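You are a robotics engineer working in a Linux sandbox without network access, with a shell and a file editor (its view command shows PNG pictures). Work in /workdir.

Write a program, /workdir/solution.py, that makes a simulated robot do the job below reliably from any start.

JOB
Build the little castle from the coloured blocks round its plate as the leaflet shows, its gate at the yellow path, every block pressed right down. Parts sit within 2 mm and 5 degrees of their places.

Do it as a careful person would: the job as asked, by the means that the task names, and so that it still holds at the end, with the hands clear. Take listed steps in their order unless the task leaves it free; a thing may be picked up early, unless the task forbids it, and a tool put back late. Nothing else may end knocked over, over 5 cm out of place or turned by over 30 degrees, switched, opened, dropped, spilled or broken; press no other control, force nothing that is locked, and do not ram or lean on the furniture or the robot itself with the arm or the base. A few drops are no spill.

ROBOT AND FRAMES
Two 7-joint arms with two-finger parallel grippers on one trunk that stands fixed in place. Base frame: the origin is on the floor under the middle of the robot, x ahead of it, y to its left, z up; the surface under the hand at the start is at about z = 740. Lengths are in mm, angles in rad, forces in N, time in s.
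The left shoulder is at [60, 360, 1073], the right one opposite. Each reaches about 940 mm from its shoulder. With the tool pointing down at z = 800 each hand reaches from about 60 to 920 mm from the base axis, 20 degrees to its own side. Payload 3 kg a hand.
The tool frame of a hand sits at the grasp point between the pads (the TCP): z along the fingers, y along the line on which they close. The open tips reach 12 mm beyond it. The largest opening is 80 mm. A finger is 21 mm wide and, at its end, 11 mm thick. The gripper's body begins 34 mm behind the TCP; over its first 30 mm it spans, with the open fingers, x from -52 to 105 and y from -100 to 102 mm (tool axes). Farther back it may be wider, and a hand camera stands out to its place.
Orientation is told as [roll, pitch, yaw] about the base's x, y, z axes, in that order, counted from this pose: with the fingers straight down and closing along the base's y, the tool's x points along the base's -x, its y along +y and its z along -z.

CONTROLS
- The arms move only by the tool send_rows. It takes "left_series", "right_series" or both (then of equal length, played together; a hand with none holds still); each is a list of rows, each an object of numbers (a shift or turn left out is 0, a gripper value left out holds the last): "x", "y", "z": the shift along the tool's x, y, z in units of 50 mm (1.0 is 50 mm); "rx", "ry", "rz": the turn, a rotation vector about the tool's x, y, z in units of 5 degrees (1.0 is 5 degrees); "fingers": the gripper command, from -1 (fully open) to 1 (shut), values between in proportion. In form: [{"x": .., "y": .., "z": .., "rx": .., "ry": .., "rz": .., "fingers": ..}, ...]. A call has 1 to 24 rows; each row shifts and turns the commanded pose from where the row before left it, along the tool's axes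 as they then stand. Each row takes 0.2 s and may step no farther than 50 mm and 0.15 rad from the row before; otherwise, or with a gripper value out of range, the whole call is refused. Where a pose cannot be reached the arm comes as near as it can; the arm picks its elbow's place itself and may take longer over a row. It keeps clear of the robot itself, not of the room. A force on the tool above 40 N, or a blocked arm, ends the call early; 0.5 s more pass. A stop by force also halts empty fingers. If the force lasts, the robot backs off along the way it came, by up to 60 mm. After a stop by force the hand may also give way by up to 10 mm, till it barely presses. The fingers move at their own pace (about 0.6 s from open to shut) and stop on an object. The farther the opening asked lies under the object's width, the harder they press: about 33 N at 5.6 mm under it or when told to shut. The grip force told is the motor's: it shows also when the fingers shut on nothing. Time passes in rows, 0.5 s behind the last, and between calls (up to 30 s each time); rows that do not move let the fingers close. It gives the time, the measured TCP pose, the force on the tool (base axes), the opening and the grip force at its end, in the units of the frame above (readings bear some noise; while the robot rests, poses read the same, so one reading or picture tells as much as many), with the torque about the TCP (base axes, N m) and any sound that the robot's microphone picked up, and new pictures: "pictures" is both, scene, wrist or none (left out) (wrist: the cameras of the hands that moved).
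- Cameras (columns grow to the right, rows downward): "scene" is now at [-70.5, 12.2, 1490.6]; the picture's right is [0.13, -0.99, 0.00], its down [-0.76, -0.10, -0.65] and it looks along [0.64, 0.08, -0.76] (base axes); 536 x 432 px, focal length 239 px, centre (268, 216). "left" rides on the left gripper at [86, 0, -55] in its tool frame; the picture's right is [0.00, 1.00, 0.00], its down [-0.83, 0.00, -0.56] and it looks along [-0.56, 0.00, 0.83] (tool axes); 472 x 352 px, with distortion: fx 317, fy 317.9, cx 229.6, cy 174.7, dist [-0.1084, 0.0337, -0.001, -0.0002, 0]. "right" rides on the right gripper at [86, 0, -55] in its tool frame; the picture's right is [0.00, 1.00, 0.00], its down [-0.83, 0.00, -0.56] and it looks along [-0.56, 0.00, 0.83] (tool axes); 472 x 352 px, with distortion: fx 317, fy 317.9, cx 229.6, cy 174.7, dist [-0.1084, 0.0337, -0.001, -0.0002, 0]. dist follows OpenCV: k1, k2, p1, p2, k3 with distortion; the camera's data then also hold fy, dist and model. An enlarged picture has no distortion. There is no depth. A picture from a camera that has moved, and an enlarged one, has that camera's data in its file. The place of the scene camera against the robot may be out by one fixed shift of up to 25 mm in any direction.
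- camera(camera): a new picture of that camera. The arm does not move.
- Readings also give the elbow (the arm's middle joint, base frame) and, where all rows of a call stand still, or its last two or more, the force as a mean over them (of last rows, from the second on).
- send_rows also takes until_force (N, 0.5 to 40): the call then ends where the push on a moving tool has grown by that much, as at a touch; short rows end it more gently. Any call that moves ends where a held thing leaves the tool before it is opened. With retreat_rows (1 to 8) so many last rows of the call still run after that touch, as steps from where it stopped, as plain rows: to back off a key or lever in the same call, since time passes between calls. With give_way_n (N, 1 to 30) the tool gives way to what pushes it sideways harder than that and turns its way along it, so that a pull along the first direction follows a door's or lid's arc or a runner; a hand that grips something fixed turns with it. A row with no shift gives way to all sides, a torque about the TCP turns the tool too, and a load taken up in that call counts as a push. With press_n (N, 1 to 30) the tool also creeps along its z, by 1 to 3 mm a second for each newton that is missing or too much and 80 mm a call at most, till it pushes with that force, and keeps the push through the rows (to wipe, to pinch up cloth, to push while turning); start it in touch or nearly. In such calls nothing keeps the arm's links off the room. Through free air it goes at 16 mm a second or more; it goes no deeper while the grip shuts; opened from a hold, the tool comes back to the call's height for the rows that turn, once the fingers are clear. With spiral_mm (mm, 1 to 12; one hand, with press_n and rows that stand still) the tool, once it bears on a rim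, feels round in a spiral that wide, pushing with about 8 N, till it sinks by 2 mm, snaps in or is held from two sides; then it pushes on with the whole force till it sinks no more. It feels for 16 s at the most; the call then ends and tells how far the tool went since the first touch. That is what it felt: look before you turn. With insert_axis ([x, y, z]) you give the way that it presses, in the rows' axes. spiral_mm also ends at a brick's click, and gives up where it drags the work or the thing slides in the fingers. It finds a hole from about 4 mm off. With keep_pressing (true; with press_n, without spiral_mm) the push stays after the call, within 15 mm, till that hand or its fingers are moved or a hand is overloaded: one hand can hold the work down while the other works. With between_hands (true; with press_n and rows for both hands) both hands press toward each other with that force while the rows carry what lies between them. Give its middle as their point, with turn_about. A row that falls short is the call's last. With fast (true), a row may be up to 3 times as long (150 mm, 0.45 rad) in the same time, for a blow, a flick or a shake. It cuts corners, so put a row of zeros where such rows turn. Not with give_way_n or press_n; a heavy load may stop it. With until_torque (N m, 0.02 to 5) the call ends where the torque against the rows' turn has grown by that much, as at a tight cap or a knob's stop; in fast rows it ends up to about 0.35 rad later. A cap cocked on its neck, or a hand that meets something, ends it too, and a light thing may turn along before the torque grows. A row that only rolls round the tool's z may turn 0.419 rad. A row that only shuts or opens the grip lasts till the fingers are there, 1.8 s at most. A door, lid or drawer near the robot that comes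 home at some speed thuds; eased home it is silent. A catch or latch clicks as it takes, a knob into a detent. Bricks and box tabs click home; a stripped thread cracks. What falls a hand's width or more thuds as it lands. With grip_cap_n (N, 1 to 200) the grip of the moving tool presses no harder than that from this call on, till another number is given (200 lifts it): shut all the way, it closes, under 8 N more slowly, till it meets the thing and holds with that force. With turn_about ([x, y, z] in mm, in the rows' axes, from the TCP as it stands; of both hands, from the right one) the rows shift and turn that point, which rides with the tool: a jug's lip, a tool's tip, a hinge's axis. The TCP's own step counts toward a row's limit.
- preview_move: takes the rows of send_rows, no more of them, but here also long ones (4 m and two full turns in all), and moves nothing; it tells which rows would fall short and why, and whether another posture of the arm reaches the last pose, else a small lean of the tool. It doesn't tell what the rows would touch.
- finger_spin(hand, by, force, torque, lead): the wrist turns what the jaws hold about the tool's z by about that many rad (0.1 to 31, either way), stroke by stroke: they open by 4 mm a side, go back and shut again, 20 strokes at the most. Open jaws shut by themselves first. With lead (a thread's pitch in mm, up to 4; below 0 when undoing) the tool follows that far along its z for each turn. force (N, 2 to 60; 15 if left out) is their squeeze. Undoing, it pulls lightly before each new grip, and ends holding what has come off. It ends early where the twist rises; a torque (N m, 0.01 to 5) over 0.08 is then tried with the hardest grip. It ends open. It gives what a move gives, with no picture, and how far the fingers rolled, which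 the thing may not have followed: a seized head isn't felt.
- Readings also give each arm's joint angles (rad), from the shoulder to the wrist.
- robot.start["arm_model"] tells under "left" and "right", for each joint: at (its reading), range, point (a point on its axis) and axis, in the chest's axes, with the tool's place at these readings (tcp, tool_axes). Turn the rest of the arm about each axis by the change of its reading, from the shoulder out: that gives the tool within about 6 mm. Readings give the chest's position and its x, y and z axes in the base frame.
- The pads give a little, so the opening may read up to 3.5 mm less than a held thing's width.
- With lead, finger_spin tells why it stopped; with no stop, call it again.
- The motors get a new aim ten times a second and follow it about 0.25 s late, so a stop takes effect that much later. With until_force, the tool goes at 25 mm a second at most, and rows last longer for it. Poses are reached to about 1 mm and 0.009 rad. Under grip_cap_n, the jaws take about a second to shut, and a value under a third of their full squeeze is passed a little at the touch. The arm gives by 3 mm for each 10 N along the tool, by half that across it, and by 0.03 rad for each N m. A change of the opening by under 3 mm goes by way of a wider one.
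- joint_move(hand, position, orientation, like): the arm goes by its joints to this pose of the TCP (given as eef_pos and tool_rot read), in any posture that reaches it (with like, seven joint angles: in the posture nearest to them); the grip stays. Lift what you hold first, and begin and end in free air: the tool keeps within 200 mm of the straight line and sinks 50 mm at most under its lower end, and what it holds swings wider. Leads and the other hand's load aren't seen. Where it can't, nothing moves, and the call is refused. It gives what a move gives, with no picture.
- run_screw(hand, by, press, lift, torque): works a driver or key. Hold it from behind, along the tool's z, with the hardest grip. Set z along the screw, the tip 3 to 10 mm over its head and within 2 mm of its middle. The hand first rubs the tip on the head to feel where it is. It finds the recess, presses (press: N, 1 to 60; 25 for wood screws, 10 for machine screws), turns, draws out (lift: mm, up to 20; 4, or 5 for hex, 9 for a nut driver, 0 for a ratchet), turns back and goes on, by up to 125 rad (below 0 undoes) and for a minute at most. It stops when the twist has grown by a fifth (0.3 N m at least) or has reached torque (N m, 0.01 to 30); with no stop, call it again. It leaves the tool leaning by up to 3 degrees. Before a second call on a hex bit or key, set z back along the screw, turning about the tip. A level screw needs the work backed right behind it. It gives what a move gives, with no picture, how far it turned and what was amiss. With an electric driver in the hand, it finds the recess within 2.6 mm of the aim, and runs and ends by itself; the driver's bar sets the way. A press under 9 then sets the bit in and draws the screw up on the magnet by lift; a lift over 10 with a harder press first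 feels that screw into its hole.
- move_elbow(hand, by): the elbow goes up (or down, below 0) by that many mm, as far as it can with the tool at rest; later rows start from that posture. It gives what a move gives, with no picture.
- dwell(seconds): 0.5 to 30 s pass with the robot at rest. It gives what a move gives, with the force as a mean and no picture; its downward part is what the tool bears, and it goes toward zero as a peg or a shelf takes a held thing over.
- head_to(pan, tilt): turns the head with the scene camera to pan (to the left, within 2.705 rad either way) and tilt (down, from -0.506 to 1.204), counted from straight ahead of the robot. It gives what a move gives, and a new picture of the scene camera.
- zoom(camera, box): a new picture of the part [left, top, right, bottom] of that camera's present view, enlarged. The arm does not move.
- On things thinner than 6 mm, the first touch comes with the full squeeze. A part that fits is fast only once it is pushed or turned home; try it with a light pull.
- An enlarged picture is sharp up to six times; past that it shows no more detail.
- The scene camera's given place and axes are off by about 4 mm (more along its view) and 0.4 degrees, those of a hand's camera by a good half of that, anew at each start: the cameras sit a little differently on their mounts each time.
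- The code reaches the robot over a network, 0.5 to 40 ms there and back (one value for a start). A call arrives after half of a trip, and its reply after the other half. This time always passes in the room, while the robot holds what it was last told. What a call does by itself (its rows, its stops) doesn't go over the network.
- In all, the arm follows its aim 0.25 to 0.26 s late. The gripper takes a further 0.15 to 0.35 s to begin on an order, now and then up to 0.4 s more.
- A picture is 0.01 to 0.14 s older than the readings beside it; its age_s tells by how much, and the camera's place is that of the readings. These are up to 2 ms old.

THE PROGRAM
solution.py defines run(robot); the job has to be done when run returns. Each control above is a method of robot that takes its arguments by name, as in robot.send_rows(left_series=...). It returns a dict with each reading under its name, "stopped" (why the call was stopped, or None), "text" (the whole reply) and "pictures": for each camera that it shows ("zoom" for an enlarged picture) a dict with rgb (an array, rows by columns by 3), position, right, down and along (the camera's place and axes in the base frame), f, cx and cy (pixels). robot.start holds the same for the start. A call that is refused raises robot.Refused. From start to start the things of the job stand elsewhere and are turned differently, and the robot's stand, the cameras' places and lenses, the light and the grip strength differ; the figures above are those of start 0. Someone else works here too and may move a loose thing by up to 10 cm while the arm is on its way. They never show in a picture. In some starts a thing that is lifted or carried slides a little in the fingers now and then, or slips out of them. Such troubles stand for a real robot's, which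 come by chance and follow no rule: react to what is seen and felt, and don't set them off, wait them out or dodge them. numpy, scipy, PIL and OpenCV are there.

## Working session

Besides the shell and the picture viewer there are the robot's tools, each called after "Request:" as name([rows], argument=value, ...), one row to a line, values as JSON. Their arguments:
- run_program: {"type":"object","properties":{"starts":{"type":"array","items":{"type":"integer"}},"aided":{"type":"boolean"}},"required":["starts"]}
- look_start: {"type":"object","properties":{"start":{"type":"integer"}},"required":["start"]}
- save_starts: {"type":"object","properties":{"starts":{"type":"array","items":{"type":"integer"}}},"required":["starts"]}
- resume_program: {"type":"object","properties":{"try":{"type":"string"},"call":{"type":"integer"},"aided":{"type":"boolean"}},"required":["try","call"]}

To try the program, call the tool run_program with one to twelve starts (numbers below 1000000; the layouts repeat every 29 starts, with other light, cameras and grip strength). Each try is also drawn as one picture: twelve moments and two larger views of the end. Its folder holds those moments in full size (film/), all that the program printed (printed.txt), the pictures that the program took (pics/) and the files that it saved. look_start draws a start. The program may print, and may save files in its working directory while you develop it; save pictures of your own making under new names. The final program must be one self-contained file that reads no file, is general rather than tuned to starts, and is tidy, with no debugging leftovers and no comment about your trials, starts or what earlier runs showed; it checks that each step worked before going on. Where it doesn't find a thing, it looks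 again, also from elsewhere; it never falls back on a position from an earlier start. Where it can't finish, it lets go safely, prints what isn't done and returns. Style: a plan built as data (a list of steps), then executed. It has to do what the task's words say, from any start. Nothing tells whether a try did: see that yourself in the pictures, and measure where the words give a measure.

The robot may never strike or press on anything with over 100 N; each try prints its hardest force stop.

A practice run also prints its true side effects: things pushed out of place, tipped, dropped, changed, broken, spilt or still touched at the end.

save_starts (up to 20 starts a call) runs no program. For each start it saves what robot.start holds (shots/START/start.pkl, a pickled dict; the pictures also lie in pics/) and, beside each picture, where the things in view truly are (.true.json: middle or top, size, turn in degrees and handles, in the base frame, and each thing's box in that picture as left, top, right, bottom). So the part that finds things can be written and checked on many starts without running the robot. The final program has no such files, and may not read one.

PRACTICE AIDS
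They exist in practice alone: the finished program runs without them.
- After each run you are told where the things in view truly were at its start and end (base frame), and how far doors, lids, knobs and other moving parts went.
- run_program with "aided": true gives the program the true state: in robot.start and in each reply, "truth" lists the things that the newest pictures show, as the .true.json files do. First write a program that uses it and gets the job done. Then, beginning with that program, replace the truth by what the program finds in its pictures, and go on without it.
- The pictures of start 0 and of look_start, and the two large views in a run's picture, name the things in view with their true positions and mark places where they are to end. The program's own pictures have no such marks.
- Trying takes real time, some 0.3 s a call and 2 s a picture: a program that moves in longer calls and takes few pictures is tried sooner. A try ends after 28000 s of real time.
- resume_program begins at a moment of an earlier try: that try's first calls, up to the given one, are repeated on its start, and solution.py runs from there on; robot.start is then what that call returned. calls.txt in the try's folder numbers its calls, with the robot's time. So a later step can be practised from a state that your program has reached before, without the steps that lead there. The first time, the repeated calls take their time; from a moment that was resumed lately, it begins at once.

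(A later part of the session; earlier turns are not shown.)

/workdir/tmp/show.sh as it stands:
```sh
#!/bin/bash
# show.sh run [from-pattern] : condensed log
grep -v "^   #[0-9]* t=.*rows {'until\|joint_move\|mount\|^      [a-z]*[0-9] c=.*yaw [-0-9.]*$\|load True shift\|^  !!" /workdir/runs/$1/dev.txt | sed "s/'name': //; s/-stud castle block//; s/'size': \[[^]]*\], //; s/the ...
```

Request:
run_program(starts=[106,96,336,304,333,295,380,414,479,422,447,500], aided=true)

```text
start 106: the program ran to its end; ended at 1271 s after 627 calls; force stops 0; side effects: none; picture: runs/030_start106/film.png
truly, at the start (base frame, mm): three-stud castle block middle [787.0, 129.0, 769.0], turned -137.0 degrees; three-stud castle block middle [724.0, -487.0, 769.0], turned -75.0 degrees; three-stud castle block middle [615.0, -318.0, 769.0], turned -103.0 degrees; three-stud castle block middle [556.0, 313.0, 769.0], turned 23.0 degrees; two-stud castle block middle [519.0, -337.0, 769.0], turned 137.0 degrees; two-stud castle block middle [813.0, -53.0, 769.0], turned -99.0 degrees; one-stud castle block middle [596.0, 76.0, 769.0], turned -76.0 degrees; one-stud castle block middle [750.0, -168.0, 769.0], turned -83.0 degrees; two-stud castle block middle [692.0, 98.0, 769.0], turned -99.0 degrees; two-stud castle block middle [593.0, -464.0, 769.0], turned -29.0 degrees; four-stud castle block middle [769.0, -300.0, 769.0], turned -96.0 degrees; two-stud castle block middle [602.0, 172.0, 769.0], turned -108.0 degrees; two-stud castle block middle [754.0, -94.0, 769.0], turned -101.0 degrees; one-stud castle block middle [697.0, -302.0, 769.0], turned -67.0 degrees; one-stud castle block middle [662.0, 169.0, 769.0], turned -87.0 degrees; two-stud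 castle block middle [777.0, 257.0, 769.0], turned -84.0 degrees
truly, at the end (base frame, mm): three-stud castle block middle [616.0, 6.0, 778.0], turned -180.0 degrees; three-stud castle block middle [617.0, -225.0, 778.0], turned 0.0 degrees; three-stud castle block middle [551.0, -192.0, 778.0], turned -90.0 degrees; three-stud castle block middle [551.0, -27.0, 778.0], turned 90.0 degrees; two-stud castle block middle [567.0, -225.0, 818.0], turned -180.0 degrees; two-stud castle block middle [551.0, -110.0, 898.0], turned 90.0 degrees; one-stud castle block middle [649.0, 6.0, 818.0], turned -90.0 degrees; one-stud castle block middle [650.0, -225.0, 818.0], turned -180.0 degrees; two-stud castle block middle [551.0, -44.0, 818.0], turned -90.0 degrees; two-stud castle block middle [551.0, -176.0, 818.0], turned -90.0 degrees; four-stud castle block middle [551.0, -110.0, 858.0], turned -90.0 degrees; two-stud castle block middle [551.0, -11.0, 858.0], turned -90.0 degrees; two-stud castle block middle [551.0, -209.0, 858.0], turned -90.0 degrees; one-stud castle block middle [551.0, -225.0, 898.0], turned -90.0 degrees; one-stud castle block middle [550.0, 6.0, 898.0], turned -90.0 degrees; two-stud castle block middle [567.0, 6.0, 818.0], turned 0.0 degrees
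SUMMARY mishaps 2, not done 0
DONE calls 627 sim 1271 s real 1831 s cpu 216 s

start 96: the program ran to its end; ended at 1055 s after 528 calls; force stops 0; side effects: none; picture: runs/030_start96/film.png
truly, at the start (base frame, mm): three-stud castle block middle [710.0, 162.0, 769.0], turned -52.0 degrees; three-stud castle block middle [553.0, -588.0, 769.0], turned -62.0 degrees; three-stud castle block middle [581.0, -336.0, 769.0], turned -79.0 degrees; three-stud castle block middle [510.0, 309.0, 769.0], turned -33.0 degrees; two-stud castle block middle [436.0, -307.0, 769.0], turned -88.0 degrees; two-stud castle block middle [794.0, -64.0, 769.0], turned -99.0 degrees; one-stud castle block middle [494.0, 69.0, 769.0], turned -55.0 degrees; one-stud castle block middle [811.0, -202.0, 769.0], turned -158.0 degrees; two-stud castle block middle [713.0, 49.0, 769.0], turned -116.0 degrees; two-stud castle block middle [565.0, -446.0, 769.0], turned -50.0 degrees; four-stud castle block middle [728.0, -302.0, 769.0], turned -94.0 degrees; two-stud castle block middle [573.0, 95.0, 769.0], turned -77.0 degrees; two-stud castle block middle [733.0, -181.0, 769.0], turned -106.0 degrees; one-stud castle block middle [520.0, -304.0, 769.0], turned -91.0 degrees; one-stud castle block middle [437.0, 142.0, 769.0], turned 135.0 degrees; two-stud castle block middle [824.0, 249.0, 769.0], turned -77.0 degrees
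truly, at the end (base frame, mm): three-stud castle block middle [566.0, 6.0, 778.0], turned 0.0 degrees; three-stud castle block middle [567.0, -225.0, 778.0], turned 0.0 degrees; three-stud castle block middle [501.0, -192.0, 778.0], turned -90.0 degrees; three-stud castle block middle [501.0, -27.0, 778.0], turned -90.0 degrees; two-stud castle block middle [517.0, -225.0, 818.0], turned -180.0 degrees; two-stud castle block middle [501.0, -110.0, 898.0], turned -90.0 degrees; one-stud castle block middle [599.0, 6.0, 818.0], turned 0.0 degrees; one-stud castle block middle [600.0, -225.0, 818.0], turned -180.0 degrees; two-stud castle block middle [501.0, -44.0, 818.0], turned -90.0 degrees; two-stud castle block middle [501.0, -176.0, 818.0], turned -90.0 degrees; four-stud castle block middle [501.0, -110.0, 858.0], turned -90.0 degrees; two-stud castle block middle [501.0, -11.0, 858.0], turned -90.0 degrees; two-stud castle block middle [501.0, -209.0, 858.0], turned -90.0 degrees; one-stud castle block middle [501.0, -225.0, 898.0], turned -90.0 degrees; one-stud castle block middle [501.0, 6.0, 898.0], turned -180.0 degrees; two-stud castle block middle [517.0, 6.0, 818.0], turned 0.0 degrees
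SUMMARY mishaps 1, not done 0
DONE calls 528 sim 1055 s real 1547 s cpu 167 s

start 336: the program ran to its end; ended at 1402 s after 678 calls; force stops 0; side effects: none; picture: runs/030_start336/film.png
truly, at the start (base frame, mm): three-stud castle block middle [781.0, 179.0, 769.0], turned -57.0 degrees; three-stud castle block middle [781.0, -436.0, 769.0], turned 116.0 degrees; three-stud castle block middle [612.0, -276.0, 769.0], turned -87.0 degrees; three-stud castle block middle [674.0, 318.0, 769.0], turned 34.0 degrees; two-stud castle block middle [491.0, -327.0, 769.0], turned -62.0 degrees; two-stud castle block middle [707.0, 66.0, 769.0], turned -102.0 degrees; one-stud castle block middle [566.0, 130.0, 769.0], turned -45.0 degrees; one-stud castle block middle [726.0, -186.0, 769.0], turned 121.0 degrees; two-stud castle block middle [689.0, 200.0, 769.0], turned -93.0 degrees; two-stud castle block middle [523.0, -433.0, 769.0], turned 81.0 degrees; four-stud castle block middle [798.0, -276.0, 769.0], turned -77.0 degrees; two-stud castle block middle [627.0, 135.0, 769.0], turned -85.0 degrees; two-stud castle block middle [721.0, -43.0, 769.0], turned -88.0 degrees; one-stud castle block middle [700.0, -263.0, 769.0], turned -81.0 degrees; one-stud castle block middle [514.0, 286.0, 769.0], turned -92.0 degrees; two-stud castle block middle [899.0, 266.0, 769.0], turned -114.0 degrees
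truly, at the end (base frame, mm): three-stud castle block middle [616.0, 55.0, 778.0], turned 0.0 degrees; three-stud castle block middle [616.0, -175.0, 778.0], turned 180.0 degrees; three-stud castle block middle [551.0, -142.0, 778.0], turned -90.0 degrees; three-stud castle block middle [551.0, 23.0, 778.0], turned 90.0 degrees; two-stud castle block middle [567.0, 55.0, 818.0], turned 0.0 degrees; two-stud castle block middle [567.0, -175.0, 818.0], turned -180.0 degrees; one-stud castle block middle [649.0, 55.0, 818.0], turned 0.0 degrees; one-stud castle block middle [650.0, -175.0, 818.0], turned 90.0 degrees; two-stud castle block middle [551.0, 6.0, 818.0], turned -90.0 degrees; two-stud castle block middle [551.0, -126.0, 818.0], turned 90.0 degrees; four-stud castle block middle [551.0, -60.0, 858.0], turned 90.0 degrees; two-stud castle block middle [551.0, -159.0, 858.0], turned -90.0 degrees; two-stud castle block middle [551.0, 39.0, 858.0], turned -90.0 degrees; one-stud castle block middle [700.0, -263.0, 769.0], turned -81.0 degrees; one-stud castle block middle [551.0, 55.0, 898.0], turned -90.0 degrees; two-stud castle block middle [899.0, 266.0, 769.0], turned -114.0 degrees
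SUMMARY mishaps 11, not done 3
DONE calls 678 sim 1401 s real 1978 s cpu 294 s

start 304: the program ran to its end; ended at 989 s after 502 calls; force stops 0; side effects: none; picture: runs/030_start304/film.png
truly, at the start (base frame, mm): three-stud castle block middle [739.0, 121.0, 769.0], turned -127.0 degrees; three-stud castle block middle [658.0, -521.0, 769.0], turned -12.0 degrees; three-stud castle block middle [549.0, -366.0, 769.0], turned 85.0 degrees; three-stud castle block middle [590.0, 302.0, 769.0], turned -7.0 degrees; two-stud castle block middle [488.0, -307.0, 769.0], turned -81.0 degrees; two-stud castle block middle [794.0, -45.0, 769.0], turned -101.0 degrees; one-stud castle block middle [453.0, 103.0, 769.0], turned -85.0 degrees; one-stud castle block middle [813.0, -143.0, 769.0], turned -95.0 degrees; two-stud castle block middle [627.0, 75.0, 769.0], turned -127.0 degrees; two-stud castle block middle [459.0, -501.0, 769.0], turned -35.0 degrees; four-stud castle block middle [758.0, -316.0, 769.0], turned -98.0 degrees; two-stud castle block middle [594.0, 176.0, 769.0], turned -90.0 degrees; two-stud castle block middle [705.0, -79.0, 769.0], turned -67.0 degrees; one-stud castle block middle [661.0, -236.0, 769.0], turned -53.0 degrees; one-stud castle block middle [431.0, 172.0, 769.0], turned -80.0 degrees; two-stud castle block middle [689.0, 323.0, 769.0], turned -100.0 degrees
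truly, at the end (base frame, mm): three-stud castle block middle [566.0, 6.0, 778.0], turned 180.0 degrees; three-stud castle block middle [566.0, -225.0, 778.0], turned 0.0 degrees; three-stud castle block middle [501.0, -192.0, 778.0], turned -90.0 degrees; three-stud castle block middle [501.0, -27.0, 778.0], turned -90.0 degrees; two-stud castle block middle [517.0, -225.0, 818.0], turned 180.0 degrees; two-stud castle block middle [501.0, -110.0, 898.0], turned -90.0 degrees; one-stud castle block middle [599.0, 6.0, 818.0], turned 0.0 degrees; one-stud castle block middle [599.0, -225.0, 818.0], turned -90.0 degrees; two-stud castle block middle [501.0, -44.0, 818.0], turned -90.0 degrees; two-stud castle block middle [501.0, -176.0, 818.0], turned -90.0 degrees; four-stud castle block middle [501.0, -110.0, 858.0], turned -90.0 degrees; two-stud castle block middle [501.0, -11.0, 858.0], turned -90.0 degrees; two-stud castle block middle [501.0, -209.0, 858.0], turned -90.0 degrees; one-stud castle block middle [501.0, -225.0, 898.0], turned 0.0 degrees; one-stud castle block middle [501.0, 6.0, 898.0], turned -90.0 degrees; two-stud castle block middle [517.0, 6.0, 818.0], turned -180.0 degrees
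SUMMARY mishaps 0, not done 0
DONE calls 502 sim 988 s real 1400 s cpu 120 s

start 333: the program ran to its end; ended at 1211 s after 607 calls; force stops 0; side effects: none; picture: runs/030_start333/film.png
truly, at the start (base frame, mm): three-stud castle block middle [739.0, 121.0, 769.0], turned -127.0 degrees; three-stud castle block middle [658.0, -521.0, 769.0], turned -12.0 degrees; three-stud castle block middle [549.0, -366.0, 769.0], turned 85.0 degrees; three-stud castle block middle [590.0, 302.0, 769.0], turned -7.0 degrees; two-stud castle block middle [488.0, -307.0, 769.0], turned -81.0 degrees; two-stud castle block middle [794.0, -45.0, 769.0], turned -101.0 degrees; one-stud castle block middle [453.0, 103.0, 769.0], turned -85.0 degrees; one-stud castle block middle [813.0, -143.0, 769.0], turned -95.0 degrees; two-stud castle block middle [627.0, 75.0, 769.0], turned -127.0 degrees; two-stud castle block middle [459.0, -501.0, 769.0], turned -35.0 degrees; four-stud castle block middle [758.0, -316.0, 769.0], turned -98.0 degrees; two-stud castle block middle [594.0, 176.0, 769.0], turned -90.0 degrees; two-stud castle block middle [705.0, -79.0, 769.0], turned -67.0 degrees; one-stud castle block middle [661.0, -236.0, 769.0], turned -53.0 degrees; one-stud castle block middle [431.0, 172.0, 769.0], turned -80.0 degrees; two-stud castle block middle [689.0, 323.0, 769.0], turned -100.0 degrees
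truly, at the end (base frame, mm): three-stud castle block middle [566.0, 6.0, 778.0], turned 180.0 degrees; three-stud castle block middle [566.0, -225.0, 778.0], turned 0.0 degrees; three-stud castle block middle [501.0, -192.0, 778.0], turned -90.0 degrees; three-stud castle block middle [501.0, -27.0, 778.0], turned -90.0 degrees; two-stud castle block middle [517.0, -225.0, 818.0], turned 180.0 degrees; two-stud castle block middle [501.0, -110.0, 898.0], turned -90.0 degrees; one-stud castle block middle [599.0, 6.0, 818.0], turned 0.0 degrees; one-stud castle block middle [599.0, -225.0, 818.0], turned -90.0 degrees; two-stud castle block middle [501.0, -44.0, 818.0], turned -90.0 degrees; two-stud castle block middle [501.0, -176.0, 818.0], turned -90.0 degrees; four-stud castle block middle [501.0, -110.0, 858.0], turned 90.0 degrees; two-stud castle block middle [501.0, -11.0, 858.0], turned -90.0 degrees; two-stud castle block middle [501.0, -209.0, 858.0], turned -90.0 degrees; one-stud castle block middle [501.0, -225.0, 898.0], turned -180.0 degrees; one-stud castle block middle [501.0, 6.0, 898.0], turned -90.0 degrees; two-stud castle block middle [517.0, 6.0, 818.0], turned -180.0 degrees
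SUMMARY mishaps 1, not done 0
DONE calls 607 sim 1210 s real 1702 s cpu 173 s

start 295: the program ran to its end; ended at 1123 s after 569 calls; force stops 0; side effects: none; picture: runs/030_start295/film.png
truly, at the start (base frame, mm): three-stud castle block middle [587.0, 85.0, 769.0], turned -105.0 degrees; three-stud castle block middle [694.0, -545.0, 769.0], turned 138.0 degrees; three-stud castle block middle [463.0, -368.0, 769.0], turned -100.0 degrees; three-stud castle block middle [448.0, 228.0, 769.0], turned -11.0 degrees; two-stud castle block middle [377.0, -373.0, 769.0], turned -58.0 degrees; two-stud castle block middle [584.0, -53.0, 769.0], turned -87.0 degrees; one-stud castle block middle [358.0, 53.0, 769.0], turned -77.0 degrees; one-stud castle block middle [624.0, -277.0, 769.0], turned -99.0 degrees; two-stud castle block middle [506.0, 108.0, 769.0], turned -72.0 degrees; two-stud castle block middle [389.0, -505.0, 769.0], turned -62.0 degrees; four-stud castle block middle [610.0, -383.0, 769.0], turned -83.0 degrees; two-stud castle block middle [435.0, 92.0, 769.0], turned -83.0 degrees; two-stud castle block middle [582.0, -176.0, 769.0], turned -88.0 degrees; one-stud castle block middle [539.0, -327.0, 769.0], turned -79.0 degrees; one-stud castle block middle [348.0, 144.0, 769.0], turned -134.0 degrees; two-stud castle block middle [601.0, 191.0, 769.0], turned -128.0 degrees
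truly, at the end (base frame, mm): three-stud castle block middle [467.0, -44.0, 778.0], turned -180.0 degrees; three-stud castle block middle [467.0, -275.0, 778.0], turned -180.0 degrees; three-stud castle block middle [401.0, -242.0, 778.0], turned -90.0 degrees; three-stud castle block middle [401.0, -77.0, 778.0], turned -90.0 degrees; two-stud castle block middle [417.0, -275.0, 818.0], turned 0.0 degrees; two-stud castle block middle [401.0, -160.0, 898.0], turned -90.0 degrees; one-stud castle block middle [500.0, -44.0, 818.0], turned 0.0 degrees; one-stud castle block middle [500.0, -275.0, 818.0], turned -90.0 degrees; two-stud castle block middle [401.0, -94.0, 818.0], turned -90.0 degrees; two-stud castle block middle [401.0, -226.0, 818.0], turned -90.0 degrees; four-stud castle block middle [401.0, -160.0, 858.0], turned 90.0 degrees; two-stud castle block middle [401.0, -61.0, 858.0], turned -90.0 degrees; two-stud castle block middle [401.0, -259.0, 858.0], turned -90.0 degrees; one-stud castle block middle [401.0, -275.0, 898.0], turned -180.0 degrees; one-stud castle block middle [401.0, -44.0, 898.0], turned -90.0 degrees; two-stud castle block middle [417.0, -44.0, 818.0], turned -180.0 degrees
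SUMMARY mishaps 1, not done 0
DONE calls 569 sim 1121 s real 1722 s cpu 197 s

start 380: the program ran to its end; ended at 1104 s after 544 calls; force stops 0; side effects: none; picture: runs/030_start380/film.png
truly, at the start (base frame, mm): three-stud castle block middle [724.0, 76.0, 769.0], turned -157.0 degrees; three-stud castle block middle [633.0, -613.0, 769.0], turned 36.0 degrees; three-stud castle block middle [514.0, -384.0, 769.0], turned -113.0 degrees; three-stud castle block middle [535.0, 256.0, 769.0], turned 37.0 degrees; two-stud castle block middle [438.0, -415.0, 769.0], turned -73.0 degrees; two-stud castle block middle [644.0, -58.0, 769.0], turned -88.0 degrees; one-stud castle block middle [487.0, 11.0, 769.0], turned -62.0 degrees; one-stud castle block middle [615.0, -200.0, 769.0], turned 74.0 degrees; two-stud castle block middle [584.0, 83.0, 769.0], turned -106.0 degrees; two-stud castle block middle [517.0, -487.0, 769.0], turned -58.0 degrees; four-stud castle block middle [663.0, -451.0, 769.0], turned -89.0 degrees; two-stud castle block middle [490.0, 88.0, 769.0], turned -109.0 degrees; two-stud castle block middle [681.0, -168.0, 769.0], turned -89.0 degrees; one-stud castle block middle [598.0, -352.0, 769.0], turned -102.0 degrees; one-stud castle block middle [371.0, 115.0, 769.0], turned -90.0 degrees; two-stud castle block middle [660.0, 192.0, 769.0], turned -116.0 degrees
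truly, at the end (base frame, mm): three-stud castle block middle [516.0, -275.0, 778.0], turned 0.0 degrees; three-stud castle block middle [516.0, -44.0, 778.0], turned 0.0 degrees; three-stud castle block middle [451.0, -242.0, 778.0], turned -90.0 degrees; three-stud castle block middle [451.0, -77.0, 778.0], turned 90.0 degrees; two-stud castle block middle [467.0, -275.0, 818.0], turned 0.0 degrees; two-stud castle block middle [451.0, -160.0, 898.0], turned -90.0 degrees; one-stud castle block middle [550.0, -275.0, 818.0], turned 0.0 degrees; one-stud castle block middle [549.0, -44.0, 818.0], turned 0.0 degrees; two-stud castle block middle [451.0, -94.0, 818.0], turned -90.0 degrees; two-stud castle block middle [451.0, -226.0, 818.0], turned -90.0 degrees; four-stud castle block middle [451.0, -160.0, 858.0], turned -90.0 degrees; two-stud castle block middle [450.0, -61.0, 858.0], turned -90.0 degrees; two-stud castle block middle [451.0, -259.0, 858.0], turned 90.0 degrees; one-stud castle block middle [451.0, -275.0, 898.0], turned -90.0 degrees; one-stud castle block middle [450.0, -45.0, 898.0], turned -90.0 degrees; two-stud castle block middle [467.0, -44.0, 818.0], turned -180.0 degrees
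SUMMARY mishaps 0, not done 0
DONE calls 544 sim 1103 s real 1655 s cpu 180 s

start 414: the program ran to its end; ended at 1042 s after 515 calls; force stops 0; side effects: none; picture: runs/030_start414/film.png
truly, at the start (base frame, mm): three-stud castle block middle [663.0, 111.0, 769.0], turned -74.0 degrees; three-stud castle block middle [563.0, -650.0, 769.0], turned -42.0 degrees; three-stud castle block middle [515.0, -391.0, 769.0], turned -87.0 degrees; three-stud castle block middle [530.0, 204.0, 769.0], turned 0.0 degrees; two-stud castle block middle [407.0, -345.0, 769.0], turned -110.0 degrees; two-stud castle block middle [693.0, -76.0, 769.0], turned -99.0 degrees; one-stud castle block middle [500.0, 90.0, 769.0], turned -57.0 degrees; one-stud castle block middle [623.0, -166.0, 769.0], turned -82.0 degrees; two-stud castle block middle [575.0, 53.0, 769.0], turned -75.0 degrees; two-stud castle block middle [465.0, -531.0, 769.0], turned -32.0 degrees; four-stud castle block middle [678.0, -437.0, 769.0], turned -75.0 degrees; two-stud castle block middle [375.0, -12.0, 769.0], turned -96.0 degrees; two-stud castle block middle [605.0, -259.0, 769.0], turned -101.0 degrees; one-stud castle block middle [702.0, -290.0, 769.0], turned -87.0 degrees; one-stud castle block middle [451.0, 31.0, 769.0], turned -113.0 degrees; two-stud castle block middle [651.0, 269.0, 769.0], turned -111.0 degrees
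truly, at the end (base frame, mm): three-stud castle block middle [517.0, -44.0, 778.0], turned 0.0 degrees; three-stud castle block middle [517.0, -275.0, 778.0], turned 0.0 degrees; three-stud castle block middle [451.0, -242.0, 778.0], turned -90.0 degrees; three-stud castle block middle [451.0, -77.0, 778.0], turned -90.0 degrees; two-stud castle block middle [467.0, -275.0, 818.0], turned -180.0 degrees; two-stud castle block middle [451.0, -160.0, 898.0], turned -90.0 degrees; one-stud castle block middle [550.0, -44.0, 818.0], turned 0.0 degrees; one-stud castle block middle [550.0, -275.0, 818.0], turned -90.0 degrees; two-stud castle block middle [451.0, -94.0, 818.0], turned -90.0 degrees; two-stud castle block middle [451.0, -226.0, 818.0], turned 90.0 degrees; four-stud castle block middle [451.0, -160.0, 858.0], turned -90.0 degrees; two-stud castle block middle [451.0, -61.0, 858.0], turned -90.0 degrees; two-stud castle block middle [451.0, -259.0, 858.0], turned -90.0 degrees; one-stud castle block middle [451.0, -275.0, 898.0], turned 0.0 degrees; one-stud castle block middle [451.0, -44.0, 898.0], turned 0.0 degrees; two-stud castle block middle [467.0, -44.0, 818.0], turned -180.0 degrees
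SUMMARY mishaps 0, not done 0
DONE calls 515 sim 1042 s real 1625 s cpu 169 s

start 479: the program ran to its end; ended at 344 s after 105 calls; force stops 0; side effects: none; picture: runs/030_start479/film.png
truly, at the start (base frame, mm): three-stud castle block middle [751.0, 263.0, 769.0], turned -82.0 degrees; three-stud castle block middle [605.0, -506.0, 769.0], turned -151.0 degrees; three-stud castle block middle [631.0, -244.0, 769.0], turned -88.0 degrees; three-stud castle block middle [639.0, 413.0, 769.0], turned -5.0 degrees; two-stud castle block middle [533.0, -235.0, 769.0], turned 121.0 degrees; two-stud castle block middle [780.0, 68.0, 769.0], turned -98.0 degrees; one-stud castle block middle [480.0, 189.0, 769.0], turned 140.0 degrees; one-stud castle block middle [775.0, -150.0, 769.0], turned 5.0 degrees; two-stud castle block middle [653.0, 196.0, 769.0], turned -78.0 degrees; two-stud castle block middle [581.0, -356.0, 769.0], turned -27.0 degrees; four-stud castle block middle [756.0, -285.0, 769.0], turned -82.0 degrees; two-stud castle block middle [575.0, 234.0, 769.0], turned -69.0 degrees; two-stud castle block middle [712.0, -95.0, 769.0], turned -74.0 degrees; one-stud castle block middle [686.0, -203.0, 769.0], turned -79.0 degrees; one-stud castle block middle [558.0, 344.0, 769.0], turned -7.0 degrees; two-stud castle block middle [745.0, 365.0, 769.0], turned 9.0 degrees
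truly, at the end (base frame, mm): three-stud castle block middle [751.0, 263.0, 769.0], turned -82.0 degrees; three-stud castle block middle [605.0, -506.0, 769.0], turned -151.0 degrees; three-stud castle block middle [631.0, -244.0, 769.0], turned -88.0 degrees; three-stud castle block middle [639.0, 413.0, 769.0], turned -5.0 degrees; two-stud castle block middle [533.0, -235.0, 769.0], turned 121.0 degrees; two-stud castle block middle [780.0, 68.0, 769.0], turned -98.0 degrees; one-stud castle block middle [480.0, 189.0, 769.0], turned 140.0 degrees; one-stud castle block middle [775.0, -150.0, 769.0], turned 5.0 degrees; two-stud castle block middle [653.0, 196.0, 769.0], turned -78.0 degrees; two-stud castle block middle [581.0, -356.0, 769.0], turned -27.0 degrees; four-stud castle block middle [756.0, -285.0, 769.0], turned -82.0 degrees; two-stud castle block middle [575.0, 234.0, 769.0], turned -69.0 degrees; two-stud castle block middle [712.0, -95.0, 769.0], turned -74.0 degrees; one-stud castle block middle [686.0, -203.0, 769.0], turned -79.0 degrees; one-stud castle block middle [558.0, 344.0, 769.0], turned -7.0 degrees; two-stud castle block middle [745.0, 365.0, 769.0], turned 9.0 degrees
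SUMMARY mishaps 10, not done 17
DONE calls 105 sim 344 s real 720 s cpu 192 s

start 422: the program ran to its end; ended at 1185 s after 602 calls; force stops 0; side effects: none; picture: runs/030_start422/film.png
truly, at the start (base frame, mm): three-stud castle block middle [724.0, 197.0, 769.0], turned -109.0 degrees; three-stud castle block middle [714.0, -471.0, 769.0], turned 109.0 degrees; three-stud castle block middle [572.0, -296.0, 769.0], turned -94.0 degrees; three-stud castle block middle [614.0, 358.0, 769.0], turned 20.0 degrees; two-stud castle block middle [496.0, -311.0, 769.0], turned -87.0 degrees; two-stud castle block middle [769.0, 18.0, 769.0], turned -105.0 degrees; one-stud castle block middle [441.0, 161.0, 769.0], turned -95.0 degrees; one-stud castle block middle [762.0, -129.0, 769.0], turned -18.0 degrees; two-stud castle block middle [625.0, 171.0, 769.0], turned -99.0 degrees; two-stud castle block middle [519.0, -411.0, 769.0], turned -32.0 degrees; four-stud castle block middle [760.0, -282.0, 769.0], turned -100.0 degrees; two-stud castle block middle [562.0, 219.0, 769.0], turned -99.0 degrees; two-stud castle block middle [665.0, -32.0, 769.0], turned -73.0 degrees; one-stud castle block middle [662.0, -249.0, 769.0], turned -88.0 degrees; one-stud castle block middle [485.0, 305.0, 769.0], turned 53.0 degrees; two-stud castle block middle [801.0, 181.0, 769.0], turned -117.0 degrees
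truly, at the end (base frame, mm): three-stud castle block middle [567.0, -175.0, 778.0], turned -180.0 degrees; three-stud castle block middle [501.0, -142.0, 778.0], turned -90.0 degrees; three-stud castle block middle [500.0, 23.0, 778.0], turned 90.0 degrees; two-stud castle block middle [517.0, -175.0, 818.0], turned 0.0 degrees; two-stud castle block middle [517.0, 56.0, 818.0], turned -180.0 degrees; one-stud castle block middle [600.0, -175.0, 818.0], turned 0.0 degrees; two-stud castle block middle [501.0, 6.0, 818.0], turned 90.0 degrees; two-stud castle block middle [501.0, -126.0, 818.0], turned -90.0 degrees; four-stud castle block middle [501.0, -60.0, 858.0], turned -90.0 degrees; two-stud castle block middle [500.0, 39.0, 858.0], turned -90.0 degrees; two-stud castle block middle [501.0, -159.0, 858.0], turned -90.0 degrees; one-stud castle block middle [501.0, -175.0, 898.0], turned 90.0 degrees; one-stud castle block middle [500.0, 56.0, 898.0], turned 90.0 degrees; two-stud castle block middle [501.0, -60.0, 898.0], turned 90.0 degrees; one-stud castle block middle [500.0, 56.0, 938.0], turned -90.0 degrees
SUMMARY mishaps 1, not done 0
DONE calls 602 sim 1185 s real 1636 s cpu 163 s

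start 447: the program ran to its end; ended at 1673 s after 825 calls; force stops 0; side effects: castle block on the floor; picture: runs/030_start447/film.png
truly, at the start (base frame, mm): three-stud castle block middle [728.0, 214.0, 769.0], turned -85.0 degrees; three-stud castle block middle [779.0, -473.0, 769.0], turned -116.0 degrees; three-stud castle block middle [623.0, -268.0, 769.0], turned -104.0 degrees; three-stud castle block middle [623.0, 357.0, 769.0], turned 13.0 degrees; two-stud castle block middle [519.0, -328.0, 769.0], turned -39.0 degrees; two-stud castle block middle [699.0, 88.0, 769.0], turned -89.0 degrees; one-stud castle block middle [516.0, 207.0, 769.0], turned -66.0 degrees; one-stud castle block middle [773.0, -101.0, 769.0], turned -70.0 degrees; two-stud castle block middle [753.0, 93.0, 769.0], turned -100.0 degrees; two-stud castle block middle [569.0, -431.0, 769.0], turned -23.0 degrees; four-stud castle block middle [836.0, -264.0, 769.0], turned -70.0 degrees; two-stud castle block middle [585.0, 217.0, 769.0], turned -80.0 degrees; two-stud castle block middle [708.0, -57.0, 769.0], turned -71.0 degrees; one-stud castle block middle [690.0, -274.0, 769.0], turned -95.0 degrees; one-stud castle block middle [659.0, 287.0, 769.0], turned 5.0 degrees; two-stud castle block middle [859.0, 231.0, 769.0], turned 20.0 degrees
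truly, at the end (base frame, mm): three-stud castle block middle [617.0, -175.0, 778.0], turned -180.0 degrees; three-stud castle block middle [551.0, -142.0, 778.0], turned -90.0 degrees; three-stud castle block middle [550.0, 23.0, 778.0], turned 90.0 degrees; two-stud castle block middle [567.0, -175.0, 818.0], turned 0.0 degrees; two-stud castle block middle [567.0, 56.0, 818.0], turned -180.0 degrees; one-stud castle block middle [649.0, 56.0, 818.0], turned -90.0 degrees; one-stud castle block middle [650.0, -175.0, 818.0], turned -90.0 degrees; two-stud castle block middle [551.0, 6.0, 818.0], turned 90.0 degrees; four-stud castle block middle [836.0, -264.0, 769.0], turned -70.0 degrees; two-stud castle block middle [585.0, 217.0, 769.0], turned -80.0 degrees; two-stud castle block middle [708.0, -57.0, 769.0], turned -71.0 degrees; one-stud castle block middle [692.0, -274.0, 769.0], turned -96.0 degrees; one-stud castle block middle [659.0, 287.0, 769.0], turned 5.0 degrees; two-stud castle block middle [859.0, 231.0, 769.0], turned 20.0 degrees; one-stud castle block middle [761.0, -345.0, 769.0], turned -82.0 degrees
SUMMARY mishaps 11, not done 8
DONE calls 825 sim 1672 s real 2146 s cpu 463 s

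start 500: the program ran to its end; ended at 1256 s after 610 calls; force stops 0; side effects: none; picture: runs/030_start500/film.png
truly, at the start (base frame, mm): three-stud castle block middle [672.0, 96.0, 769.0], turned -92.0 degrees; three-stud castle block middle [683.0, -526.0, 769.0], turned 98.0 degrees; three-stud castle block middle [509.0, -382.0, 769.0], turned -95.0 degrees; three-stud castle block middle [551.0, 242.0, 769.0], turned -22.0 degrees; two-stud castle block middle [431.0, -372.0, 769.0], turned -53.0 degrees; two-stud castle block middle [623.0, -65.0, 769.0], turned -91.0 degrees; one-stud castle block middle [428.0, 47.0, 769.0], turned -80.0 degrees; one-stud castle block middle [621.0, -135.0, 769.0], turned 4.0 degrees; two-stud castle block middle [595.0, 34.0, 769.0], turned -80.0 degrees; two-stud castle block middle [443.0, -493.0, 769.0], turned 0.0 degrees; four-stud castle block middle [681.0, -335.0, 769.0], turned -70.0 degrees; two-stud castle block middle [530.0, 80.0, 769.0], turned -81.0 degrees; two-stud castle block middle [689.0, -132.0, 769.0], turned -68.0 degrees; one-stud castle block middle [602.0, -267.0, 769.0], turned -99.0 degrees; one-stud castle block middle [423.0, 120.0, 769.0], turned 85.0 degrees; two-stud castle block middle [668.0, 213.0, 769.0], turned -98.0 degrees
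truly, at the end (base frame, mm): three-stud castle block middle [516.0, -44.0, 778.0], turned 180.0 degrees; three-stud castle block middle [516.0, -275.0, 778.0], turned -180.0 degrees; three-stud castle block middle [451.0, -242.0, 778.0], turned -90.0 degrees; three-stud castle block middle [451.0, -77.0, 778.0], turned -90.0 degrees; two-stud castle block middle [467.0, -275.0, 818.0], turned 180.0 degrees; two-stud castle block middle [451.0, -160.0, 898.0], turned -90.0 degrees; one-stud castle block middle [549.0, -44.0, 818.0], turned 0.0 degrees; one-stud castle block middle [549.0, -275.0, 818.0], turned -90.0 degrees; two-stud castle block middle [451.0, -94.0, 818.0], turned -90.0 degrees; two-stud castle block middle [451.0, -226.0, 818.0], turned 90.0 degrees; four-stud castle block middle [451.0, -160.0, 858.0], turned -90.0 degrees; two-stud castle block middle [451.0, -61.0, 858.0], turned -90.0 degrees; two-stud castle block middle [451.0, -259.0, 858.0], turned -90.0 degrees; one-stud castle block middle [451.0, -275.0, 898.0], turned 180.0 degrees; one-stud castle block middle [450.0, -45.0, 898.0], turned 90.0 degrees; two-stud castle block middle [467.0, -45.0, 818.0], turned -180.0 degrees
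SUMMARY mishaps 2, not done 0
DONE calls 610 sim 1255 s real 1833 s cpu 216 s
```

```bash
cd /workdir; echo ---479; tmp/show.sh 030_start479 200 | head -24; echo ---336; tmp/show.sh 030_start336 200 | grep -v "Not done" | tail -50
```

```text
---479
== #0 t=0 Slot(step=2, colour=4, studs=3, column=0, row=1, course=0, runs='back')
Step 2, blue 3-stud block: the plate is not to be seen.
Step 2, blue 3-stud block: the plate is not to be seen.
Step 2, blue 3-stud block: the plate is not to be seen.
Step 2, blue 3-stud block: the plate is not to be seen.
Step 2, blue 3-stud block: the plate is not to be seen.
Step 2, blue 3-stud block: the plate is not to be seen.
Step 2, blue 3-stud block: the plate is not to be seen.
Step 2, blue 3-stud block: the plate is not to be seen.
Step 2, blue 3-stud block: the plate is not to be seen.
Step 2, blue 3-stud block: the plate is not to be seen.
Not done: step 2, blue 3-stud block.
Not done: step 2, blue 3-stud block.
Not done: step 3, red 3-stud block.
Not done: step 3, red 3-stud block.
Not done: step 4, green 1-stud block.
Not done: step 4, green 1-stud block.
Not done: step 4, yellow 2-stud block.
Not done: step 4, yellow 2-stud block.
Not done: step 5, green 2-stud block.
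Not done: step 5, green 2-stud block.
Not done: step 6, red 4-stud block.
Not done: step 7, blue 2-stud block.
Not done: step 7, blue 2-stud block.
---336
#545 survey 8.4s: 3 loose, leaflet [ 876.88 -103.46  742.  ] yaw -7.7
 #545 move 0.0s FINAL None
 #545 RELAY 1.2s None yellow2 c=[900.3 267.2 769. ] yaw 66.4
 #545 blockers 1.3s []
 #545 DRAG 0.1s yellow2 c=[900.3 267.2 769. ] yaw 66.4 None
Step 8, yellow 2-stud block: the hands can't get at the block.
#564 survey 8.0s: 3 loose, leaflet [ 877.04 -103.62  742.  ] yaw -7.6
 #564 move 0.0s FINAL None
 #564 RELAY 1.0s None yellow2 c=[900.3 267.3 769. ] yaw 66.2
 #564 blockers 1.1s []
 #564 DRAG 0.1s yellow2 c=[900.3 267.3 769. ] yaw 66.2 None
Step 8, yellow 2-stud block: the hands can't get at the block.
#582 survey 8.2s: 3 loose, leaflet [ 877.28 -103.14  742.  ] yaw -7.6
 #582 move 0.0s FINAL None
 #582 RELAY 1.2s None yellow2 c=[900.  267.3 769. ] yaw 66.2
 #582 blockers 1.3s []
 #582 DRAG 0.1s yellow2 c=[900.  267.3 769. ] yaw 66.2 None
Step 8, yellow 2-stud block: the hands can't get at the block.
#602 survey 7.8s: 3 loose, leaflet [ 877.1  -102.77  742.  ] yaw -7.7
 #602 move 0.0s FINAL None
 #602 RELAY 1.2s None yellow2 c=[900.1 267.2 769. ] yaw 66.2
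 #602 blockers 1.1s []
 #602 DRAG 0.1s yellow2 c=[900.1 267.2 769. ] yaw 66.2 None
Step 8, yellow 2-stud block: the hands can't get at the block.
#620 survey 8.7s: 3 loose, leaflet [ 877.34 -103.84  742.  ] yaw -7.6
 #620 move 0.0s FINAL None
 #620 RELAY 1.1s None yellow2 c=[900.3 267.1 769. ] yaw 66.5
 #620 blockers 1.1s []
 #620 DRAG 0.1s yellow2 c=[900.3 267.1 769. ] yaw 66.5 None
Step 8, yellow 2-stud block: the hands can't get at the block.
#639 survey 8.3s: 3 loose, leaflet [ 877.33 -102.72  742.  ] yaw -7.6
 #639 move 0.0s FINAL None
 #639 RELAY 1.1s None yellow2 c=[900.5 267.2 769. ] yaw 66.0
 #639 blockers 1.1s []
 #639 DRAG 0.1s yellow2 c=[900.5 267.2 769. ] yaw 66.0 None
Step 8, yellow 2-stud block: the hands can't get at the block.
#658 survey 8.8s: 3 loose, leaflet [ 877.01 -103.65  742.  ] yaw -7.7
 #658 move 0.0s FINAL None
 #658 RELAY 1.2s None yellow2 c=[900.6 267.  769. ] yaw 65.7
 #658 blockers 1.3s []
 #658 DRAG 0.1s yellow2 c=[900.6 267.  769. ] yaw 65.7 None
Step 8, yellow 2-stud block: the hands can't get at the block.
#676 survey 8.4s: 3 loose, leaflet [ 877.6  -103.37  742.  ] yaw -7.7
 #676 move 0.0s FINAL None
 #676 RELAY 1.3s None yellow2 c=[900.4 267.3 769. ] yaw 66.3
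 #676 blockers 1.1s []
 #676 DRAG 0.1s yellow2 c=[900.4 267.3 769. ] yaw 66.3 None
Step 8, yellow 2-stud block: the hands can't get at the block.
SUMMARY mishaps 11, not done 3
DONE calls 678 sim 1401 s real 1978 s cpu 294 s
```

```bash
cd /workdir; grep -n "Step" runs/030_start447/dev.txt | cut -c1-160; n=$(grep -n "left the tool" runs/030_start447/dev.txt | tail -3 | head -1 | cut -d: -f1); sed -n "$((n-12)),$((n+22))p" runs/030_start447/dev.txt | cut -c1-260
```

```text
127:Step 5, green 2-stud block: stopped (left hand): the held thing left the tool; the commanded pose is now the measured one.
145:Step 5, green 2-stud block: no such block is to be seen.
152:Step 5, green 2-stud block: no such block is to be seen.
159:Step 5, green 2-stud block: no such block is to be seen.
166:Step 5, green 2-stud block: no such block is to be seen.
173:Step 5, green 2-stud block: no such block is to be seen.
180:Step 5, green 2-stud block: no such block is to be seen.
187:Step 5, green 2-stud block: no such block is to be seen.
195:Step 5, green 2-stud block: no such block is to be seen.
202:Step 5, green 2-stud block: no such block is to be seen.
209:Step 5, green 2-stud block: no such block is to be seen.
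   #253 t=526.0 right 10 rows {'until_force': 6} -> [ 518.4 -328.4  774.4] [-0.002, -0.002, -0.688] F=[-0.7 -0.3  0.5] gap 56.1 elbow z 1336 | 
  #257 load True shift [ 0.58  0.   -0.53] pitch -0.2 | truth two-s d=[-0.6  0.1  0.3] dyaw 0.1 tilt 0
   #259 t=535.7 right 8 rows {'until_force': 6} -> [ 566.3 -174.9  845.3] [0.0, 0.003, 0.0] F=[ 0.2 -0.6 -1.1] gap 32.2 elbow z 1336 | 
   #261 t=540.3 right 23 rows {'until_force': 16.0} -> [ 566.8 -175.1  823. ] [-0.002, 0.005, 0.0] F=[-3.3 -0.8  1.6] gap 32.2 elbow z 1327 | stopped in row 16 (right hand): touch
  #261 release yellow2 c=[ 566.3 -175.1  818.5] yaw -180.0
   #265 t=548.0 right 19 rows {'until_force': 22.0} -> [ 584.9 -174.9  859. ] [-0.002, 0.0, 0.0] F=[-3.6 -0.1  4.4] gap 0.0 elbow z 1334 | stopped in row 16 (right hand): touch
   #268 t=553.8 right 19 rows {'until_force': 22.0} -> [ 551.  -175.2  859.1] [0.005, 0.0, 0.0] F=[-1.1  0.2  1.2] gap 0.0 elbow z 1350 | stopped in row 16 (right hand): touch
  #270 tamp [-0.   0.1]
== #270 t=556 Slot(step=5, colour=3, studs=2, column=1, row=0, course=1, runs='across')
 #272 move 1.7s FINAL left green2 c=[753.8  92.5 769. ] yaw 79.9 grasp [16.  0. 36.] lean 0/0 open 56 -> green2 c=[551.2   6.4 818. ] yaw -90.0
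  #274 confirm green2 c=[752.7  92.8 769. ] yaw 79.3 moved [-1.   0.3  0. ] fill 1.00 spill 0.00 | truth two-s d=[-0.3 -0.2  0. ] dyaw -0.7 tilt 0
   #277 t=571.6 left 10 rows {'until_force': 6} -> [756.5 109.  776.6] [-0.003, -0.002, 1.389] F=[-0.8  0.3 -0.1] gap 55.9 elbow z 1174 | 
   #285 joint_move left -> [0.819, -0.131, -0.147, 2.222, -0.024, 1.051, -0.942] stopped (left hand): the held thing left the tool; the commanded pose is now the measured one
  !! #285 press_on: stopped (left hand): the held thing left the tool; the commanded pose is now the measured one
Step 5, green 2-stud block: stopped (left hand): the held thing left the tool; the commanded pose is now the measured one.
   #296 joint_move left -> [-0.419, -0.876, -0.01, 2.815, -0.012, 1.199, -0.422] None
   #304 spot green 1.2s None
   #336 spot green 6.2s None
#336 survey 35.9s: 8 loose, leaflet [915.01 -53.68 742.  ] yaw 1.6
      TRUE ODD {'name': 'two-stud castle block', 'centre': [-117.0, 345.0, 16.0], 'size': [66.0, 33.0, 58.0], 'yaw': 2.0, 'tilt': 90, 'foot_top_z': [0.0, 33.0]}
 #337 move 1.1s FINAL right green2 c=[ 569.2 -431.1  769. ] yaw 156.8 grasp [ 0.  0. 36.] lean 0/0 open 56 -> green2 c=[551.2   6.4 818. ] yaw -90.0
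  #339 confirm green2 c=[ 568.6 -430.5  769. ] yaw 156.5 moved [-0.5  0.6  0. ] fill 1.00 spill 0.00 | truth two-s d=[-0.4  0.5  0. ] dyaw -0.5 tilt 0
   #342 t=701.9 right 10 rows {'until_force': 6} -> [ 567.8 -430.5  775.2] [-0.002, -0.003, -0.405] F=[0.6 0.5 0.6] gap 56.6 elbow z 1309 | 
  #348 load True shift [1.08 0.   7.63] pitch -0.3 | truth two-s d=[ 0.2 -1.5 -0.2] dyaw -0.2 tilt 1
   #350 t=716.7 right 8 rows {'until_force': 6} -> [551.4   3.3 855.8] [0.0, 0.005, 1.569] F=[ 0.2 -0.3  0.9] gap 31.6 elbow z 1281 | 
   #353 t=722.1 right 23 rows {'until_force': 16.0} -> [550.6   6.2 833.8] [0.003, 0.007, 1.571] F=[-1.7 -4.5  2.1] gap 31.6 elbow z 1270 | stopped in row 15 (right hand): touch
  #353 release green2 c=[550.6   5.8 820. ] yaw -90.0
   #357 t=729.9 right 19 rows {'until_force': 22.0} -> [551.7  23.6 859. ] [-0.002, 0.005, 1.571] F=[-0.3  0.5  0.2] gap 0.0 elbow z 1277 | stopped in row 16 (right hand): touch
   #360 t=735.9 right 19 rows {'until_force': 22.0} -> [551.5 -10.1 859.1] [-0.002, -0.004, 1.571] F=[ 0.  -1.1  0.9] gap 0.0 elbow z 1291 | stopped in row 16 (right hand): touch
  #362 tamp [-0.   0.1]
== #362 t=738 Slot(step=5, colour=3, studs=2, column=5, row=0, course=1, runs='across')
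 #362 move 0.0s FINAL None
Step 5, green 2-stud block: no such block is to be seen.
   #365 joint_move right -> [-0.428, -0.874, -0.003, 2.815, -0.002, 1.201, -0.431] None
   #382 spot green 2.0s None
```

```bash
cd /workdir && ls && wc -l src/* && cat make.sh && ls runs | tail -30
```

```text
__pycache__
base.py
make.sh
pics
runs
shots
solution.py
src
start0
tmp
  291 src/a_head.py
  538 src/b_vision.py
  224 src/c_arm.py
  251 src/d_world.py
  130 src/dev.py
   33 src/dropper.py
  448 src/e_build.py
   31 src/probe.py
   12 src/surveyonly.py
 1958 total
#!/bin/bash
cd /workdir
cat src/a_head.py src/b_vision.py src/c_arm.py src/d_world.py src/e_build.py > solution.py
[ "$1" = final ] || cat src/dev.py ${1:+src/$1.py} >> solution.py
python3 -m py_compile solution.py
020_start58
020_start61
020_start66
020_start68
020_start69
020_start76
021_start100
021_start101
021_start102
021_start103
021_start106
021_start88
021_start91
021_start93
021_start94
021_start96
021_start97
021_start99
030_start106
030_start295
030_start304
030_start333
030_start336
030_start380
030_start414
030_start422
030_start447
030_start479
030_start500
030_start96
```

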